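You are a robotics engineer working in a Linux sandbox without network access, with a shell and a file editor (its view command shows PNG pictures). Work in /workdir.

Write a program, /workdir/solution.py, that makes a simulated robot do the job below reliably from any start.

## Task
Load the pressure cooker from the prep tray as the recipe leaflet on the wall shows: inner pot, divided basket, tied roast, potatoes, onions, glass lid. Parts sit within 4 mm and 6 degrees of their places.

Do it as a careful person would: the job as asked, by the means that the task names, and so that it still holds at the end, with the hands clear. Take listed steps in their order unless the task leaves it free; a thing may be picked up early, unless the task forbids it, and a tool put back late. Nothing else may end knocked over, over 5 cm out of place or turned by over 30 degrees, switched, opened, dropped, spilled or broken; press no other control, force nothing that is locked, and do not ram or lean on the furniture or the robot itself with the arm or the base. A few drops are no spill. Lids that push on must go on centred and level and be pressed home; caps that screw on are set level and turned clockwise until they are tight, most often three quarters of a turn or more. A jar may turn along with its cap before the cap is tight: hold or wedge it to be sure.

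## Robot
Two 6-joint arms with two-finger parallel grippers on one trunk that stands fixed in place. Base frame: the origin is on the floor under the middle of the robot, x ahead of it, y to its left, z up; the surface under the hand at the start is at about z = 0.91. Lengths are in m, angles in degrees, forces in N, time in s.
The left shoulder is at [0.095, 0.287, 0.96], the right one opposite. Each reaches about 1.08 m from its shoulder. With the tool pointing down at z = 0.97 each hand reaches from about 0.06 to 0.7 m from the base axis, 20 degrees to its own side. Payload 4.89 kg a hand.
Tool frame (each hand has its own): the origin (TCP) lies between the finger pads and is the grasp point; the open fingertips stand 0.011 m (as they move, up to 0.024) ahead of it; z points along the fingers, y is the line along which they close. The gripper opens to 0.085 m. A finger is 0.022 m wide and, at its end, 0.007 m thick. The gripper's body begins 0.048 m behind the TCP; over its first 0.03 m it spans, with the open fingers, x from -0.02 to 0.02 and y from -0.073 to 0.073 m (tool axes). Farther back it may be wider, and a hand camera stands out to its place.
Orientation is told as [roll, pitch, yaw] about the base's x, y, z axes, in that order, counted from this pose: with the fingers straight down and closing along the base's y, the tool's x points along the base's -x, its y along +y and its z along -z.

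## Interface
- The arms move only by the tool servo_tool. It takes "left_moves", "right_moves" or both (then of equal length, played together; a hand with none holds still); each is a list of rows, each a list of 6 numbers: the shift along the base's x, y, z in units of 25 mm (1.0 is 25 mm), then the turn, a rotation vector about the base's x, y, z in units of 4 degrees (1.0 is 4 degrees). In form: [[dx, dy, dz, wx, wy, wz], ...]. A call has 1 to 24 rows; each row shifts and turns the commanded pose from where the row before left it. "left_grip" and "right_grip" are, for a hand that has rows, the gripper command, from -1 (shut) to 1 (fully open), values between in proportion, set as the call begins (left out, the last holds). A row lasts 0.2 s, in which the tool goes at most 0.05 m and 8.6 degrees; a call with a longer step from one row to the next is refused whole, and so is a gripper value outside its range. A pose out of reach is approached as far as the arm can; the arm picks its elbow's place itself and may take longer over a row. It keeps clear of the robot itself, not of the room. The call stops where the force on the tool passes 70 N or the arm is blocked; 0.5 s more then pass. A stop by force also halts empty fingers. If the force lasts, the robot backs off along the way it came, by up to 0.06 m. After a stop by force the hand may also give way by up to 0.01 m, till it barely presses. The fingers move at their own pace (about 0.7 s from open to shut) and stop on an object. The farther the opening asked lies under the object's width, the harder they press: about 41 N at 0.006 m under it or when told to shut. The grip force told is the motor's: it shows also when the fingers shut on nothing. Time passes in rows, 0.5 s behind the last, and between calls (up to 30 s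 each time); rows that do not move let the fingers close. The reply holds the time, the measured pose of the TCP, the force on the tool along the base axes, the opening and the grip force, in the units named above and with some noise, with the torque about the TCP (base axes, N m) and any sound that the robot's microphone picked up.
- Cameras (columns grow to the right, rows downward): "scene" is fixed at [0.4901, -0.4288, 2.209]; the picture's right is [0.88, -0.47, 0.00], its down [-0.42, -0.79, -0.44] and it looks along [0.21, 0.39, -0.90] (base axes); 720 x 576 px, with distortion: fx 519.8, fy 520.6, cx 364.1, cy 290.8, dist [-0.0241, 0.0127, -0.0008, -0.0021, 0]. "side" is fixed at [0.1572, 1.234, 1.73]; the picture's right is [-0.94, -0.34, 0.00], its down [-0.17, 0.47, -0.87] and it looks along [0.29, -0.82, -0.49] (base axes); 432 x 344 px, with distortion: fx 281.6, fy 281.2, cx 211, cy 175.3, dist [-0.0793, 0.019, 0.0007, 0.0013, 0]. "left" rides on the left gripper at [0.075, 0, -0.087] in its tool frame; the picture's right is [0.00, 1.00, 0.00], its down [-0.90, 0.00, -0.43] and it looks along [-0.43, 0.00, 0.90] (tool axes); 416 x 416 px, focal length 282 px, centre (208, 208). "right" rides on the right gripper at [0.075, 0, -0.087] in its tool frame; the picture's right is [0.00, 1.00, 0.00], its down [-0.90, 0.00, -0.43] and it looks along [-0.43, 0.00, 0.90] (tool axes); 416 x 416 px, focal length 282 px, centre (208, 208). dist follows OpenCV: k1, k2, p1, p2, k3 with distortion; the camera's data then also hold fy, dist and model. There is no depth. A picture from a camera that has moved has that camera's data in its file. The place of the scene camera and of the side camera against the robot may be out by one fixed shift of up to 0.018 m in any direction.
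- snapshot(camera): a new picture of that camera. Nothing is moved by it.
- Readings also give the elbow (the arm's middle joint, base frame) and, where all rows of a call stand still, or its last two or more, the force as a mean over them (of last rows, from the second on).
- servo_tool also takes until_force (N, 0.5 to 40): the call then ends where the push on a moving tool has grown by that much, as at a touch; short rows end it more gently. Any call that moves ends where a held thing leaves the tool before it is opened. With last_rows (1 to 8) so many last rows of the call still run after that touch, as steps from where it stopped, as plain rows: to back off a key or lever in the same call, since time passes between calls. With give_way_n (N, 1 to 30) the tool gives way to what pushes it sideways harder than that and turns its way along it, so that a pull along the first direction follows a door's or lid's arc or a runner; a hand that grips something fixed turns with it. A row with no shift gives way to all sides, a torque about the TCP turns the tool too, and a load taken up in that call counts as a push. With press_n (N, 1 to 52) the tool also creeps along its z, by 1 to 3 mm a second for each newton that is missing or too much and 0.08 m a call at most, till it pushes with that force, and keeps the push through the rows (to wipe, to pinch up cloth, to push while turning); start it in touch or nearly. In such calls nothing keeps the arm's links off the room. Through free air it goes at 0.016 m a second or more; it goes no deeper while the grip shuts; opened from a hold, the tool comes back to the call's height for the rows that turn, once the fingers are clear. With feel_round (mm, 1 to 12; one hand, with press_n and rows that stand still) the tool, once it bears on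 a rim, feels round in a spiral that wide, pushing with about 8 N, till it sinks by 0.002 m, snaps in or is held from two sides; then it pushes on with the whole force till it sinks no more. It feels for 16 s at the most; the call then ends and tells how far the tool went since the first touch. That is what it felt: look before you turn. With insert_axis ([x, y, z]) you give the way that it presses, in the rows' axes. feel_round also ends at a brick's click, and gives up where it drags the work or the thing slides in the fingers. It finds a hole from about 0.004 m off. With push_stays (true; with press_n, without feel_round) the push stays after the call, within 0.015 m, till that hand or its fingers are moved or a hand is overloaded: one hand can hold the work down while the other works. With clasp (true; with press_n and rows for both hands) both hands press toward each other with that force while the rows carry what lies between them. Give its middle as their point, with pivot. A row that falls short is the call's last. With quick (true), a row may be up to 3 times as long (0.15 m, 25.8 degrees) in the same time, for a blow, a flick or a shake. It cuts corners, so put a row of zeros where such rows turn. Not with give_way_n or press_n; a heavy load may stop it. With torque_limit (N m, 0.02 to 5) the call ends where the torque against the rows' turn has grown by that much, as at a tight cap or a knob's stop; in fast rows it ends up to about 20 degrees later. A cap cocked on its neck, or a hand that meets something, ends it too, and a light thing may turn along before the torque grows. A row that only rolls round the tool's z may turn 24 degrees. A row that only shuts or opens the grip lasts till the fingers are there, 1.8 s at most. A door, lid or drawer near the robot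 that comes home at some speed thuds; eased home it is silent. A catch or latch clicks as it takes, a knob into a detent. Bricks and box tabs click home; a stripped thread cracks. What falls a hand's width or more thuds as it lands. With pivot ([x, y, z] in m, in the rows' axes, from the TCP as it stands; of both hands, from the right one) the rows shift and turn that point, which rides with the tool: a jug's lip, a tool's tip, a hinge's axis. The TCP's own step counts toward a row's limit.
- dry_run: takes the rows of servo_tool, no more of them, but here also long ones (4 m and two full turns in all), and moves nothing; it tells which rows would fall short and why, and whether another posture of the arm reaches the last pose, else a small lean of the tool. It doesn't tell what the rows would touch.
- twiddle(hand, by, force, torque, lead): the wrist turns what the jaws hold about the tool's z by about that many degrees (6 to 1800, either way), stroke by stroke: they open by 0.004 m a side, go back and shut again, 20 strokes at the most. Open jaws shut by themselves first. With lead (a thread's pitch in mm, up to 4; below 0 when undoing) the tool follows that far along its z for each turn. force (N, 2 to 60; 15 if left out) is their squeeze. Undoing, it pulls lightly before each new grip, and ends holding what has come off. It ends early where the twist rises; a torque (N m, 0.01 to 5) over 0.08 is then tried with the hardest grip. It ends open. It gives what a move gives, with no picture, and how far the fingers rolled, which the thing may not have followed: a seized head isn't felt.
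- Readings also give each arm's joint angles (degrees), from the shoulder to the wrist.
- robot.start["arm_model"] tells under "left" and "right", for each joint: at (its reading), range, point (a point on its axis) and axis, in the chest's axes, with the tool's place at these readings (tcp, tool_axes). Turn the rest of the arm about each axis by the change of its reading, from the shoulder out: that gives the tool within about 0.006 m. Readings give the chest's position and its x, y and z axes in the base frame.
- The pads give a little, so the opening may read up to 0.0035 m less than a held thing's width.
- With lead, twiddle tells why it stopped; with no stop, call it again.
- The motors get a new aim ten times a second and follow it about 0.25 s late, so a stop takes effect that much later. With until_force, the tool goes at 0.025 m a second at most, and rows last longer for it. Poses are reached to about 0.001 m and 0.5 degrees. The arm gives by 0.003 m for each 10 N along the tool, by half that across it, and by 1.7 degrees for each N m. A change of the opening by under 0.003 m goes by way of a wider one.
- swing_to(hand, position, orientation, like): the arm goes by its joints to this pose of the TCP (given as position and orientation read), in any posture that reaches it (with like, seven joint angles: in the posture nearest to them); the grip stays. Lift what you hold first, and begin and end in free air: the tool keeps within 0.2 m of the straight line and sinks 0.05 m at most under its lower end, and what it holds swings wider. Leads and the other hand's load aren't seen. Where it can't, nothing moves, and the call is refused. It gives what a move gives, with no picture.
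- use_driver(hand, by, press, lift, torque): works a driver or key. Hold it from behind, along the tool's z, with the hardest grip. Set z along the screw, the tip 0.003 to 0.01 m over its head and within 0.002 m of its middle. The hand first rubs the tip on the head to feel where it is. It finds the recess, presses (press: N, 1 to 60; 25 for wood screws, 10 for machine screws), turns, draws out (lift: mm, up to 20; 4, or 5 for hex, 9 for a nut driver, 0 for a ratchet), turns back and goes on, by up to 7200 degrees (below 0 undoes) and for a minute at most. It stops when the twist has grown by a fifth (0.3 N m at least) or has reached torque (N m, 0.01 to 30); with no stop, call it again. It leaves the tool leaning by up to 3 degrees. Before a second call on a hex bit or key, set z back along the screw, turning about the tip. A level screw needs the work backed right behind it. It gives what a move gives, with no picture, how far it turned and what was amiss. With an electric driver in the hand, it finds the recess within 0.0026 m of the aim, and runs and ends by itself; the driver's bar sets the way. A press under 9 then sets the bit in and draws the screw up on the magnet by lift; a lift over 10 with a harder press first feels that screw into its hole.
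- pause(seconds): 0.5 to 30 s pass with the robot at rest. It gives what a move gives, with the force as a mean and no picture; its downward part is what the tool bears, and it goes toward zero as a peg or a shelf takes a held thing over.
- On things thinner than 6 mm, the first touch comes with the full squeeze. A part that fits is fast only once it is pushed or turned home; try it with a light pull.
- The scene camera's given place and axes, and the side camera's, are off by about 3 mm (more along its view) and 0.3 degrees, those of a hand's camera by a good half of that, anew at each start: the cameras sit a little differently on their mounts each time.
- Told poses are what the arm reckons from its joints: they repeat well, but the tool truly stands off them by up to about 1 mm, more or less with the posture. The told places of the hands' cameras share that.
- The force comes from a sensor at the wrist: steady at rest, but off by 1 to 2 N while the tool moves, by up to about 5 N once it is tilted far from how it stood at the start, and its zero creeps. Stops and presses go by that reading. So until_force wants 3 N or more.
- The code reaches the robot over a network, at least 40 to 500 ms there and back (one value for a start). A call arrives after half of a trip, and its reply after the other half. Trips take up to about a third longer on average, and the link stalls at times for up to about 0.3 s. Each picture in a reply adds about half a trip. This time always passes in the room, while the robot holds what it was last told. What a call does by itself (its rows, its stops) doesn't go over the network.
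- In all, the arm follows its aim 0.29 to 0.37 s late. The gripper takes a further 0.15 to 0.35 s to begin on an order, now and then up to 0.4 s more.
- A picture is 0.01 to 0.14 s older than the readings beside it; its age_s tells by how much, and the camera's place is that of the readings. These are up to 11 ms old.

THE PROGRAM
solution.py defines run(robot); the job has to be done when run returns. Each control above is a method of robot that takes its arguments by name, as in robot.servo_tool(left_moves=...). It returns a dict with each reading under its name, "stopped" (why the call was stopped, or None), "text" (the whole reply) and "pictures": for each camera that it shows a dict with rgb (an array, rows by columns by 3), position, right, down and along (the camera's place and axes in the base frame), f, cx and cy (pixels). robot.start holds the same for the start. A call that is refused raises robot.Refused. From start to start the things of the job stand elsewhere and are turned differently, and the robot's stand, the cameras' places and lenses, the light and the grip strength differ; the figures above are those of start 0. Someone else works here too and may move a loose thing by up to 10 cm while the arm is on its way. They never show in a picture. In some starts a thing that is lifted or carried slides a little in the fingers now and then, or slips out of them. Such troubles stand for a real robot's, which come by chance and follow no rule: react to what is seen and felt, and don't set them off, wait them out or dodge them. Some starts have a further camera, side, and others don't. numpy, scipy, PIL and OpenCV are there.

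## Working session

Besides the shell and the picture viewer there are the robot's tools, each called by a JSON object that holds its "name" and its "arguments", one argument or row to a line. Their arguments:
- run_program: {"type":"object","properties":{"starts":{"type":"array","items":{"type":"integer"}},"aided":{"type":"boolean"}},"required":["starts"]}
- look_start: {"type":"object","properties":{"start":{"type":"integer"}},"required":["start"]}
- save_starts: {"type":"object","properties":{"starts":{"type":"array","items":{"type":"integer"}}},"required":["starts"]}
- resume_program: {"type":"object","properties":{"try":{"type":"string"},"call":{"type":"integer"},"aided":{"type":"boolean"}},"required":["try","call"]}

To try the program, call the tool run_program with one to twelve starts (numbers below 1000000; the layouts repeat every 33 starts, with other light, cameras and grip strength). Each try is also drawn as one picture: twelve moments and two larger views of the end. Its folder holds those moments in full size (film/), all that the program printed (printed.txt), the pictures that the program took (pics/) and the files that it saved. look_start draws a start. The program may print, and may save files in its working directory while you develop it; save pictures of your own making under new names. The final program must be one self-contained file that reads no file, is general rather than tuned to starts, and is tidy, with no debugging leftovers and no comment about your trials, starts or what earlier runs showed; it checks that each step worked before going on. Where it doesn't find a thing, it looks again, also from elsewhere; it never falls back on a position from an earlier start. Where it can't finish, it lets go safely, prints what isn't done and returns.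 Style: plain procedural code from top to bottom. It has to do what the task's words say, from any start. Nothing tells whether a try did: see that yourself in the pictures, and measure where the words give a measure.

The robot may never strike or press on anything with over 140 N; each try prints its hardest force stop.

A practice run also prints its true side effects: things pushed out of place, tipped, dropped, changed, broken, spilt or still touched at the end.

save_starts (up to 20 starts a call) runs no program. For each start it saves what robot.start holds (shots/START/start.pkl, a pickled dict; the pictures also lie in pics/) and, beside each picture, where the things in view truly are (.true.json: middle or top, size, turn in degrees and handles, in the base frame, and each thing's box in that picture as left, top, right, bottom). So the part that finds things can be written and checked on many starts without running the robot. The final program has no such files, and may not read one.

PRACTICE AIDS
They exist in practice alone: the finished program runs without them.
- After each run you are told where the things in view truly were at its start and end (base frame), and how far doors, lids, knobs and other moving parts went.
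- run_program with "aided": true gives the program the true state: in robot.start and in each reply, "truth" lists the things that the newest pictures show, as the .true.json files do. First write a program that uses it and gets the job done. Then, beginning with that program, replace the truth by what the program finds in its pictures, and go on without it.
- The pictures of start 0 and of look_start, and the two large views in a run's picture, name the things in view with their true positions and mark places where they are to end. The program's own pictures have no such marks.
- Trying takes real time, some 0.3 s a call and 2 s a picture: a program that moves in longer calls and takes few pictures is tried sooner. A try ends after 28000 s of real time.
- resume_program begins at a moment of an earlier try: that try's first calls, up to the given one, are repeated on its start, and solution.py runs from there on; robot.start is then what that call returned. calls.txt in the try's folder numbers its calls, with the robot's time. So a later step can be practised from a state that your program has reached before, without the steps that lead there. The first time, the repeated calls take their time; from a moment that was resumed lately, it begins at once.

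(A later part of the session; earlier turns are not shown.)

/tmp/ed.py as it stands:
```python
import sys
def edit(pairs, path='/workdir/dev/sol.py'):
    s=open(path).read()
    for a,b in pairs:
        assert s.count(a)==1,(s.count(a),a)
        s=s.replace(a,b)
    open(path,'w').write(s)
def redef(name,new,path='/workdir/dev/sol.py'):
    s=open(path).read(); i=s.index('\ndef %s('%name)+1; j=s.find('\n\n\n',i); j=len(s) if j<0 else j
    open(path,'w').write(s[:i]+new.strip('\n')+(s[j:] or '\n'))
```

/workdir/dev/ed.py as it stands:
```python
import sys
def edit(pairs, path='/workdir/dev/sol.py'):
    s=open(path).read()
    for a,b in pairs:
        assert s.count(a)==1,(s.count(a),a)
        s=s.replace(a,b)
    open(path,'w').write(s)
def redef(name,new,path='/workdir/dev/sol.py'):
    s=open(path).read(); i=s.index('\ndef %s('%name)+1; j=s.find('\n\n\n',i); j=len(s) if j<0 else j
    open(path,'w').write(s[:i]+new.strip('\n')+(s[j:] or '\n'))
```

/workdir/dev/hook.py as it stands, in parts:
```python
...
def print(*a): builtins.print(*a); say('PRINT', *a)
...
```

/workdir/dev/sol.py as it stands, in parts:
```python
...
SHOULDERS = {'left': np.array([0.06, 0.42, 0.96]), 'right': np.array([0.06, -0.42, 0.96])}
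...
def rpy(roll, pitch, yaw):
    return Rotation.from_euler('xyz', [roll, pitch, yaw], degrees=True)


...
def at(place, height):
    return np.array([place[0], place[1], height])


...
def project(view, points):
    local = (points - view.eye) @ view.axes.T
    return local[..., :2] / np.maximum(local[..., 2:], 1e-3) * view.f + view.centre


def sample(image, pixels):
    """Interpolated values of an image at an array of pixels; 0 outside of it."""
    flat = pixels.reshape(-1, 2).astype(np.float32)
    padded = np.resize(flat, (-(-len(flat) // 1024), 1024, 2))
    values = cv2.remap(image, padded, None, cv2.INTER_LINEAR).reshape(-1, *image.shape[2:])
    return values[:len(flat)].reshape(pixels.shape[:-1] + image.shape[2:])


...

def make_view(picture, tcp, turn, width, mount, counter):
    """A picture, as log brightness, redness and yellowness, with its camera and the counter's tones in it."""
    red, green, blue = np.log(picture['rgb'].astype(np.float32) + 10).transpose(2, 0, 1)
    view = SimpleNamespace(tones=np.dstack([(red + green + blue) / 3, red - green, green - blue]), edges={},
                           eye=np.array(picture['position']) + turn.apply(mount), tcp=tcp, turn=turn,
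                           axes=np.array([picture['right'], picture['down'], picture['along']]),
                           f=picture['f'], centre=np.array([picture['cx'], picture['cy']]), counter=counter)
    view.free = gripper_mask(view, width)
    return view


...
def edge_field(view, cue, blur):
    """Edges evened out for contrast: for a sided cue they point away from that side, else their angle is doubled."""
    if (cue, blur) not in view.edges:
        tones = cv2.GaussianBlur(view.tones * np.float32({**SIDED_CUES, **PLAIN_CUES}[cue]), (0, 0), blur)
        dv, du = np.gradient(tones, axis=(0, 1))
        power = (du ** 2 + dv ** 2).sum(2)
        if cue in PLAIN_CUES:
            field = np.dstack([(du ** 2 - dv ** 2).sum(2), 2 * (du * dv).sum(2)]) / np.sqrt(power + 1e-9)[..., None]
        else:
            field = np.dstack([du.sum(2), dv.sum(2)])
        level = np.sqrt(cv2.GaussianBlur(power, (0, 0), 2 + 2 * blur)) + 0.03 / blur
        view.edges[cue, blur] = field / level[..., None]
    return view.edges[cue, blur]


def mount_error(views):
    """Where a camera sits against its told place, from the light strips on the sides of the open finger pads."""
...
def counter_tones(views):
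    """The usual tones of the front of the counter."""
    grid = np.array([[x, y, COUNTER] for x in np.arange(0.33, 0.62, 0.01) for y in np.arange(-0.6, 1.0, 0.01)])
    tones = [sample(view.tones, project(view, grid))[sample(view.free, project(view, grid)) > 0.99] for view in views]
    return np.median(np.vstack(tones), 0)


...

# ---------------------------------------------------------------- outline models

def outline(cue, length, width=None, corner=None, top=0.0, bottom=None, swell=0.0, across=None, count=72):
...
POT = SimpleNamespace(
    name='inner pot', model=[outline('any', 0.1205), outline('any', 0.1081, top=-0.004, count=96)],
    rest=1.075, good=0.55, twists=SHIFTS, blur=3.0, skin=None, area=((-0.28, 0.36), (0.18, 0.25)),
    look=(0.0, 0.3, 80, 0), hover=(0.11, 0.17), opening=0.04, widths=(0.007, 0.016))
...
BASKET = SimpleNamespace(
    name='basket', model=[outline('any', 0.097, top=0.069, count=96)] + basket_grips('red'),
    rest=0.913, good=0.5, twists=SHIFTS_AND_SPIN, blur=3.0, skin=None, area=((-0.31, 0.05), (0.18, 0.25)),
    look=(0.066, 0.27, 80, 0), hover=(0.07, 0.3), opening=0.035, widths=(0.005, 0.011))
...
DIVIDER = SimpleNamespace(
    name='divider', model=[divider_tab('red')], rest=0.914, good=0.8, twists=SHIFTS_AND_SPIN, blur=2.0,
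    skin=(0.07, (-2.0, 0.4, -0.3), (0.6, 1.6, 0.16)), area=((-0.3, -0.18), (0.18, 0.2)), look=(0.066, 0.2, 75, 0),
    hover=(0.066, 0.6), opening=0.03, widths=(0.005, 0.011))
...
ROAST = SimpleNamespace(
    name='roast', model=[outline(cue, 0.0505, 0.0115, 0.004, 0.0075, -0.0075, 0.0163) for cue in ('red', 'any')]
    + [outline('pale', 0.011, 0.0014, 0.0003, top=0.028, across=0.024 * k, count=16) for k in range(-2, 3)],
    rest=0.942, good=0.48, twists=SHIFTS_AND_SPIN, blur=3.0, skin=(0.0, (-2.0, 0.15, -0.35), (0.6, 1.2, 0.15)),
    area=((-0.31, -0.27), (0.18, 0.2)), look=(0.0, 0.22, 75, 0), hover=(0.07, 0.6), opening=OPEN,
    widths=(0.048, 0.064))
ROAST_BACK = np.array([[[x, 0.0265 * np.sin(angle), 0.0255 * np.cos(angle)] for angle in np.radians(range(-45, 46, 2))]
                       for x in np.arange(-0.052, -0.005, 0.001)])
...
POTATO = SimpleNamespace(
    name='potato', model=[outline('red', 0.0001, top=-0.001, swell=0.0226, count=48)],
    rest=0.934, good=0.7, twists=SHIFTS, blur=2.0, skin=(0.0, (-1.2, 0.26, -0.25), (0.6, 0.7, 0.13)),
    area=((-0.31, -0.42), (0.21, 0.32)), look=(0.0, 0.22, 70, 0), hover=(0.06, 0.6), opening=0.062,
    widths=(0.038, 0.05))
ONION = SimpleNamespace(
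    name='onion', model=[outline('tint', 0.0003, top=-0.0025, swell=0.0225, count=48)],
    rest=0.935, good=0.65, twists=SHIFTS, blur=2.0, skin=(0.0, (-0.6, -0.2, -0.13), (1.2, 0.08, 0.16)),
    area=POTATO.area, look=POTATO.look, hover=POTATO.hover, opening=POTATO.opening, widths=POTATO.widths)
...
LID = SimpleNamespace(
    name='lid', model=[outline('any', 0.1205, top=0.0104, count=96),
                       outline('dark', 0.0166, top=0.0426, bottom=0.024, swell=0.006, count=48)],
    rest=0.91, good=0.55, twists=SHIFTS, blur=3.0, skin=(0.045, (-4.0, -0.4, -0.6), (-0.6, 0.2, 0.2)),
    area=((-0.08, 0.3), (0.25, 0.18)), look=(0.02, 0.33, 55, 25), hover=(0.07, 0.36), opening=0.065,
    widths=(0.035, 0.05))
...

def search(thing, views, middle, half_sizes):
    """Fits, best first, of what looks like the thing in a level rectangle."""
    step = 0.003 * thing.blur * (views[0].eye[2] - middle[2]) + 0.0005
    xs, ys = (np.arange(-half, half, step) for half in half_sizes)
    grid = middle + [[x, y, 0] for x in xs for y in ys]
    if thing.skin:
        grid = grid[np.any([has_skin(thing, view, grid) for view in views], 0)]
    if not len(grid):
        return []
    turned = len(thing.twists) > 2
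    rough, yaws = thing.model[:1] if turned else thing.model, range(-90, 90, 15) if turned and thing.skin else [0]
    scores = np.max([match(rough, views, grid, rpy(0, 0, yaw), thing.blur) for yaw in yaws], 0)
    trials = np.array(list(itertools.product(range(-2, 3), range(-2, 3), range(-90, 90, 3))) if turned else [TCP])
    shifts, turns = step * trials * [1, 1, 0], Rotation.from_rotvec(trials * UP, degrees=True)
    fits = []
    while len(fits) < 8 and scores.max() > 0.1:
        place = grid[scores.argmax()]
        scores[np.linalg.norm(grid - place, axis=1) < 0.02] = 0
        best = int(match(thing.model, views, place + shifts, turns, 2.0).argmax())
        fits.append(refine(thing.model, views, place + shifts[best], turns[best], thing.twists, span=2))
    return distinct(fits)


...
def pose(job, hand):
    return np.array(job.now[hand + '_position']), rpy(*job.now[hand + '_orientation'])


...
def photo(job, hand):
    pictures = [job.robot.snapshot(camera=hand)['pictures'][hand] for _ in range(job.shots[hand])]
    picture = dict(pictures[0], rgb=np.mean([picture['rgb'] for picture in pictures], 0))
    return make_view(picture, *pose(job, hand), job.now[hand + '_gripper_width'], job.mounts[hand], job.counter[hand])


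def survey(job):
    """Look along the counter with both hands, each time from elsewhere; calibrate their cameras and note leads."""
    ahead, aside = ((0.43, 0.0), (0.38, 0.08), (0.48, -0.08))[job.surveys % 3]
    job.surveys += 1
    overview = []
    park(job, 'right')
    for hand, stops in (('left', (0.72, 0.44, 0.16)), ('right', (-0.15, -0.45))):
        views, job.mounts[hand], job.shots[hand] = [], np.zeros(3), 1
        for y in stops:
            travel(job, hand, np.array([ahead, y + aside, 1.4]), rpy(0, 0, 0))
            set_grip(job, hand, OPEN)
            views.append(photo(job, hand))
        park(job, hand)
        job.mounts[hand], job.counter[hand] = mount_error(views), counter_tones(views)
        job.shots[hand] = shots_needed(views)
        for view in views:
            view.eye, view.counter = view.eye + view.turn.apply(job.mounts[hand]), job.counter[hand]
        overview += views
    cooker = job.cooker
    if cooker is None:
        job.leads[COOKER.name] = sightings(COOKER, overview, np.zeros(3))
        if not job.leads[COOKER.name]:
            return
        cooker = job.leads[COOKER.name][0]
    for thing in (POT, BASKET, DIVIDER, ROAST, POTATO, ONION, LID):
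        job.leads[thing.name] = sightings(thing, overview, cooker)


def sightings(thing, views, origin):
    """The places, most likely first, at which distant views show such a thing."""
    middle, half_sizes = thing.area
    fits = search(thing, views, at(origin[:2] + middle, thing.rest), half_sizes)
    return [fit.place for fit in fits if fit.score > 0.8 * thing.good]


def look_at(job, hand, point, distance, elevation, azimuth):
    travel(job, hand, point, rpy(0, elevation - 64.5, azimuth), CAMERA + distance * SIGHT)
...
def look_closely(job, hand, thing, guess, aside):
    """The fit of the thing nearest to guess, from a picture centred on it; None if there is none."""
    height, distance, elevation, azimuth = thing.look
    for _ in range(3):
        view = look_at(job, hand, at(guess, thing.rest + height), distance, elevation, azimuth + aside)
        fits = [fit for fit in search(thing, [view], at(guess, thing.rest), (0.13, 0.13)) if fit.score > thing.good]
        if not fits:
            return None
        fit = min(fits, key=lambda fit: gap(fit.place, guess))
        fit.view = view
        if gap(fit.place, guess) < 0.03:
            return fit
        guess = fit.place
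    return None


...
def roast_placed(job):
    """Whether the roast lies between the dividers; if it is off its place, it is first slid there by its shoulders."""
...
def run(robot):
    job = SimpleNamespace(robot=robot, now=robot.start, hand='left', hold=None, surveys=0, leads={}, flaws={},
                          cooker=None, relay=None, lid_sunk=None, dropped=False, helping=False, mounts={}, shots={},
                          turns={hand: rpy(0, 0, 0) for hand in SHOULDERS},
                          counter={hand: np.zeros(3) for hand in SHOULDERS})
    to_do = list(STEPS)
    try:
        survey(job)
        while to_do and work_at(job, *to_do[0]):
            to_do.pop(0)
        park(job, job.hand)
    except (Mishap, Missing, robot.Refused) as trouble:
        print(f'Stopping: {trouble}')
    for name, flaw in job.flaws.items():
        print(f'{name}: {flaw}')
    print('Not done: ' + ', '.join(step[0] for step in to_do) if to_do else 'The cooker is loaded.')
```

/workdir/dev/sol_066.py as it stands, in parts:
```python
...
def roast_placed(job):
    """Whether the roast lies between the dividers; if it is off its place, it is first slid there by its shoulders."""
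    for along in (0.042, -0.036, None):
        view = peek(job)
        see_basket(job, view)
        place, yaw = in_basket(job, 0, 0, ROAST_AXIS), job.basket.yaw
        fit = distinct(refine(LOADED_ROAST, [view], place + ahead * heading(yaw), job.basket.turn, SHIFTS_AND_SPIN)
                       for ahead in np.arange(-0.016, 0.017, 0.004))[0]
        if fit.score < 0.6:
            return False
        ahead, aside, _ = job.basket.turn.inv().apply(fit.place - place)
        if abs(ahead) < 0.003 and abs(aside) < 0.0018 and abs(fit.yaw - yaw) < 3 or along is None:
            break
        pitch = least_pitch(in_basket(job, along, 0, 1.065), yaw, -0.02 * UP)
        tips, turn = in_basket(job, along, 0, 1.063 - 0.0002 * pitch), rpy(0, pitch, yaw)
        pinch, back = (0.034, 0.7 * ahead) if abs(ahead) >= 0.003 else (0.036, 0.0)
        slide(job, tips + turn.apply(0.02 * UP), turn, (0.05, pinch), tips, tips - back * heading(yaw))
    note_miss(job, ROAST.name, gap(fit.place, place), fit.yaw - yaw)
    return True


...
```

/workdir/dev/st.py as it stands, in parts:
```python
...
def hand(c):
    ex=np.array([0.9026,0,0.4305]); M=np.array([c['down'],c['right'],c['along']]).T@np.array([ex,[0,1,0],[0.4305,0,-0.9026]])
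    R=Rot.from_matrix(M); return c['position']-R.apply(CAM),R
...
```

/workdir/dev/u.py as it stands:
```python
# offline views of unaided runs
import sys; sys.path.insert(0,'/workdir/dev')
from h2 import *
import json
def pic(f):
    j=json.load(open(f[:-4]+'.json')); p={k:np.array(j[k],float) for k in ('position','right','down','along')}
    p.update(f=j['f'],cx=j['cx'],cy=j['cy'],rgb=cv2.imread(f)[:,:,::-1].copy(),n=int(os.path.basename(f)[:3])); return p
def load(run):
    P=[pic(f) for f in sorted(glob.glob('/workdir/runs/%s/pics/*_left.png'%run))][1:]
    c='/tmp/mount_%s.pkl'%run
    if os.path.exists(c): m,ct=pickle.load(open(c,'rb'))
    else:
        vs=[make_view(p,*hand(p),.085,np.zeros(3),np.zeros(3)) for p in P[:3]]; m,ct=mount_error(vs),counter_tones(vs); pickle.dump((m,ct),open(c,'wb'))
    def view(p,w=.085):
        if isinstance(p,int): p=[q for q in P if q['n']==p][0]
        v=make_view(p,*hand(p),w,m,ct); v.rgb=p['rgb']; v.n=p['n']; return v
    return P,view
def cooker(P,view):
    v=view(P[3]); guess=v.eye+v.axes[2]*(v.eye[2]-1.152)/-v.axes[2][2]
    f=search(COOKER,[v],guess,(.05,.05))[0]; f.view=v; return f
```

```bash
cd /workdir/dev && cp sol_066.py sol.py && cat > e68.py <<'EOF'
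from ed import *
edit([
('''def make_view(picture, tcp, turn, width, mount, counter):''','''def make_view(picture, tcp, turn, width, mount, counter, grainy=False):'''),
('''centre=np.array([picture['cx'], picture['cy']]), counter=counter)''','''centre=np.array([picture['cx'], picture['cy']]), counter=counter,
                           grainy=grainy)'''),
('''        dv, du = np.gradient(tones, axis=(0, 1))
''','''        if view.grainy and cue == 'tint':
            tones[..., 1:] = cv2.GaussianBlur(tones[..., 1:], (0, 0), 2)
        dv, du = np.gradient(tones, axis=(0, 1))
'''),
('''# ---------------------------------------------------------------- outline models
''','''def is_grainy(views):
    """Whether a camera's grain would drown faint changes of colour."""
    redness = np.vstack([view.tones[60:300, 100:316, 1] for view in views])
    return np.median(np.abs(redness - cv2.blur(redness, (5, 5)))) > 0.015


# ---------------------------------------------------------------- outline models
'''),
('''def search(thing, views, middle, half_sizes):''','''def least_score(thing, views):
    """What a fit of the thing must score in these views; grain lowers all scores."""
    return thing.good * (0.85 if any(view.grainy for view in views) else 1)


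def search(thing, views, middle, half_sizes):'''),
('''    return make_view(picture, *pose(job, hand), job.now[hand + '_gripper_width'], job.mounts[hand], job.counter[hand])
''','''    return make_view(picture, *pose(job, hand), job.now[hand + '_gripper_width'], job.mounts[hand], job.counter[hand],
                     job.grainy[hand])
'''),
('''        job.mounts[hand], job.counter[hand] = mount_error(views), counter_tones(views)
        for view in views:
            view.eye, view.counter = view.eye + view.turn.apply(job.mounts[hand]), job.counter[hand]
''','''        job.mounts[hand], job.counter[hand] = mount_error(views), counter_tones(views)
        job.grainy[hand] = is_grainy(views)
        for view in views:
            view.eye = view.eye + view.turn.apply(job.mounts[hand])
            view.counter, view.grainy = job.counter[hand], job.grainy[hand]
'''),
('''if fit.score > 0.8 * thing.good]


def look_at(''','''if fit.score > 0.8 * least_score(thing, views)]


def look_at('''),
('''        fits = [fit for fit in search(thing, [view], at(guess, thing.rest), (0.13, 0.13)) if fit.score > thing.good]
''','''        fits = [fit for fit in search(thing, [view], at(guess, thing.rest), (0.13, 0.13))
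                if fit.score > least_score(thing, [view])]
'''),
('''        if fit.score < 0.6:
            return False
        ahead, aside''','''        redness = sample(view.tones[..., 1], project(view, fit.place + ROAST_BACK @ fit.turn.as_matrix().T))
        if fit.score < 0.5 or np.median(redness) - view.counter[1] < 0.22:
            return False
        ahead, aside'''),
('''                          turns={hand: rpy(0, 0, 0) for hand in SHOULDERS},
''','''                          turns={hand: rpy(0, 0, 0) for hand in SHOULDERS}, grainy=dict.fromkeys(SHOULDERS, False),
'''),
])
EOF
python e68.py && diff sol_066.py sol.py; awk 'length>120' sol.py; sed -n '/^def grasp/,/^def squeeze/p' sol.py; cat > ck.py <<'EOF'
from u import *
# drive the real functions on saved pictures
def fake(run,n):
    P,view=load(run); g=is_grainy([view(p) for p in P[:3]]); c=cooker(P,view).place
    m,ct=pickle.load(open('/tmp/mount_%s.pkl'%run,'rb'))
    p=[q for q in P if q['n']==n][0]
    sol.peek=lambda job,a=0: make_view(p,*hand(p),.085,m,ct,g); sol.slide=lambda *a: None
    job=SimpleNamespace(basket=SimpleNamespace(place=at(c,1.0),turn=rpy(0,0,-2),yaw=-2.0),flaws={})
    print(run,n,'grainy',g,'placed',sol.roast_placed(job),job.flaws,flush=True)
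for run,n in (('067_start736',215),('067_start736',243),('067_start736',291),('067_start754',261),('067_start754',313),('067_start742',234),('067_start739',247),('067_start731',234)): fake(run,n)
P,view=load('067_start736'); vs=[view(p) for p in P[:3]]
for v in vs: v.grainy=True
for th in (POT,BASKET,DIVIDER,ROAST,POTATO,ONION,LID): print(th.name,[p[:2].round(2).tolist() for p in sightings(th,vs,np.array([.715,.26,1.152]))],flush=True)
EOF
timeout 60 python ck.py
```

```text
103c103
< def make_view(picture, tcp, turn, width, mount, counter):
---
> def make_view(picture, tcp, turn, width, mount, counter, grainy=False):
109c109,110
<                            f=picture['f'], centre=np.array([picture['cx'], picture['cy']]), counter=counter)
---
>                            f=picture['f'], centre=np.array([picture['cx'], picture['cy']]), counter=counter,
>                            grainy=grainy)
121a123,124
>         if view.grainy and cue == 'tint':
>             tones[..., 1:] = cv2.GaussianBlur(tones[..., 1:], (0, 0), 2)
160a164,169
> def is_grainy(views):
>     """Whether a camera's grain would drown faint changes of colour."""
>     redness = np.vstack([view.tones[60:300, 100:316, 1] for view in views])
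>     return np.median(np.abs(redness - cv2.blur(redness, (5, 5)))) > 0.015
> 
> 
327a337,341
> def least_score(thing, views):
>     """What a fit of the thing must score in these views; grain lowers all scores."""
>     return thing.good * (0.85 if any(view.grainy for view in views) else 1)
> 
> 
476c490,491
<     return make_view(picture, *pose(job, hand), job.now[hand + '_gripper_width'], job.mounts[hand], job.counter[hand])
---
>     return make_view(picture, *pose(job, hand), job.now[hand + '_gripper_width'], job.mounts[hand], job.counter[hand],
>                      job.grainy[hand])
492a508
>         job.grainy[hand] = is_grainy(views)
494c510,511
<             view.eye, view.counter = view.eye + view.turn.apply(job.mounts[hand]), job.counter[hand]
---
>             view.eye = view.eye + view.turn.apply(job.mounts[hand])
>             view.counter, view.grainy = job.counter[hand], job.grainy[hand]
510c527
<     return [fit.place for fit in fits if fit.score > 0.8 * thing.good]
---
>     return [fit.place for fit in fits if fit.score > 0.8 * least_score(thing, views)]
524c541,542
<         fits = [fit for fit in search(thing, [view], at(guess, thing.rest), (0.13, 0.13)) if fit.score > thing.good]
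---
>         fits = [fit for fit in search(thing, [view], at(guess, thing.rest), (0.13, 0.13))
>                 if fit.score > least_score(thing, [view])]
1034c1052,1053
<         if fit.score < 0.6:
---
>         redness = sample(view.tones[..., 1], project(view, fit.place + ROAST_BACK @ fit.turn.as_matrix().T))
>         if fit.score < 0.5 or np.median(redness) - view.counter[1] < 0.22:
1271c1290
<                           turns={hand: rpy(0, 0, 0) for hand in SHOULDERS},
---
>                           turns={hand: rpy(0, 0, 0) for hand in SHOULDERS}, grainy=dict.fromkeys(SHOULDERS, False),
def grasp(job, thing, fit, point, turn, depth):
    """Take hold with the hand's point depth ahead of the TCP at point, after a last look from just above.

    Gives the hold: the hand's pose, and the thing's origin and turn in the hand's axes.
    """
    hand, offset = job.hand, -depth * UP
    travel(job, hand, point + turn.apply(thing.hover[0] * UP), turn, offset)
    set_grip(job, hand, thing.opening)
    view = photo(job, hand)
    latest = refine(thing.model, [fit.view, view], fit.place, fit.turn, thing.twists)
    if match(thing.model, [view], latest.place, latest.turn)[0] < thing.hover[1] * fit.score:
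        raise Mishap(f'the {thing.name} is no longer where it was seen')
    change = latest.turn * fit.turn.inv()
    point, turn = latest.place + change.apply(point - fit.place), change * turn
    move(job, hand, point + turn.apply((thing.hover[0] - 0.02) * UP), turn, offset, step=0.015)
    if move(job, hand, point, turn, offset, step=0.005, guard=8) > 0.003:
        raise Mishap(f'the fingers met something on their way to the {thing.name}')
    tcp, turn = within_reach(hand, point, turn, offset)
    job.hold = SimpleNamespace(thing=thing, tcp=tcp, turn=turn, offset=turn.inv().apply(latest.place - tcp),
                               twist=turn.inv() * latest.turn)
    squeeze(job, thing)
    job.hold.width = job.now[hand + '_gripper_width']
    check_hold(job)
    return job.hold


def squeeze(job, thing):
067_start736 215 grainy True placed False {}
067_start736 243 grainy True placed True {}
067_start736 291 grainy True placed True {}
067_start754 261 grainy False placed False {}
067_start754 313 grainy False placed True {}
067_start742 234 grainy False placed True {}
067_start739 247 grainy False placed True {}
067_start731 234 grainy False placed True {}
inner pot [[0.44, 0.61]]
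basket [[0.38, 0.36], [0.39, 0.17]]
divider [[0.4, 0.11], [0.4, 0.07], [0.33, 0.01], [0.43, 0.01]]
roast [[0.37, 0.0]]
potato [[0.35, -0.09], [0.31, -0.18], [0.35, 0.01], [0.4, 0.0], [0.4, 0.07]]
onion [[0.44, -0.09], [0.55, -0.23], [0.56, -0.2]]
lid [[0.7, 0.55]]
```

```bash
cd /workdir && cp dev/sol.py dev/sol_069.py && cp dev/sol.py solution.py
```

```text
(no output)
```

{"name": "save_starts", "arguments": {
  "starts": [727]
}}

```text
shots/727: start.pkl, pics/000_scene.true.json, pics/000_right.true.json, pics/000_left.true.json, pics/000_side.true.json
```

{"name": "save_starts", "arguments": {
  "starts": [736]
}}

```text
shots/736: start.pkl, pics/000_scene.true.json, pics/000_right.true.json, pics/000_left.true.json, pics/000_side.true.json
```

```bash
cd /workdir; for d in runs/05[6-9]* runs/06[0-6]*; do echo $d $(ls $d/pics/*.png 2>/dev/null | wc -l) $(stat -c '%y' $d/solution.py | cut -c12-19) $(stat -c '%y' $d/pics | cut -c12-19); done
```

```text
runs/056_start718 8 14:59:53 15:02:59
runs/057_start718 12 15:08:24 15:10:01
runs/058_start720 4 15:15:07 15:24:50
runs/059_start720 4 15:27:37 15:28:32
runs/060_start720 3 15:31:20 15:31:58
runs/061_start720 7 15:33:42 15:38:56
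runs/062_start1 7 15:41:42 15:42:13
runs/062_start10 7 15:42:42 15:43:04
runs/062_start13 7 15:41:40 15:42:10
runs/062_start16 7 15:41:40 15:42:10
runs/062_start21 7 15:42:35 15:42:59
runs/062_start25 7 15:41:41 15:42:11
runs/062_start4 7 15:42:39 15:43:03
runs/062_start7 7 15:42:36 15:42:59
runs/063_start1 7 15:45:34 15:46:02
runs/063_start10 7 15:44:47 15:45:12
runs/063_start16 7 15:44:40 15:45:10
runs/063_start21 7 15:44:40 15:45:10
runs/063_start4 7 15:44:44 15:45:12
runs/063_start7 7 15:45:29 15:45:53
runs/064_start16 27 15:47:23 15:59:26
runs/064_start4 28 15:47:27 15:58:18
runs/065_start718 0 16:04:51
runs/066_start694 0 16:10:18stat: cannot statx 'runs/065_start718/pics': No such file or directory
stat: cannot statx 'runs/066_start694/pics': No such file or directory
```

```bash
cd /workdir; python - <<'EOF'
import glob,os,collections,time
R=collections.defaultdict(list)
for d in glob.glob('runs/0*'):
    n=len(glob.glob(d+'/pics/*.png'))
    if n>=30 and os.path.exists(d+'/film'): R[d[5:8]].append((n,os.path.getmtime(d+'/solution.py'),os.path.getmtime(d+'/film')))
for k in sorted(R):
    r=R[k]; t=max(x[2] for x in r)-min(x[1] for x in r)
    print(k,time.strftime('%H:%M',time.gmtime(r[0][1])),'starts',len(r),'maxpics',max(x[0] for x in r),'min %.0f'%(t/60),'s/pic %.0f'%(sum(x[2]-x[1] for x in r)/sum(x[0] for x in r)))
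EOF
```

```text
009 20:57 starts 1 maxpics 77 min 21 s/pic 17
011 21:32 starts 9 maxpics 97 min 21 s/pic 12
012 22:00 starts 1 maxpics 39 min 6 s/pic 9
013 22:09 starts 6 maxpics 52 min 6 s/pic 6
015 00:05 starts 1 maxpics 32 min 9 s/pic 17
016 00:40 starts 3 maxpics 63 min 28 s/pic 25
022 02:40 starts 1 maxpics 33 min 17 s/pic 31
025 03:32 starts 8 maxpics 58 min 26 s/pic 24
028 04:40 starts 7 maxpics 67 min 33 s/pic 26
034 06:03 starts 8 maxpics 68 min 28 s/pic 26
037 07:05 starts 11 maxpics 86 min 35 s/pic 28
040 08:12 starts 8 maxpics 71 min 34 s/pic 29
042 09:04 starts 10 maxpics 74 min 43 s/pic 30
044 10:10 starts 12 maxpics 68 min 42 s/pic 34
046 11:18 starts 3 maxpics 60 min 42 s/pic 37
049 12:42 starts 12 maxpics 74 min 48 s/pic 37
055 14:16 starts 12 maxpics 72 min 40 s/pic 30
067 16:18 starts 12 maxpics 80 min 45 s/pic 34
068 17:06 starts 1 maxpics 147 min 70 s/pic 29
```

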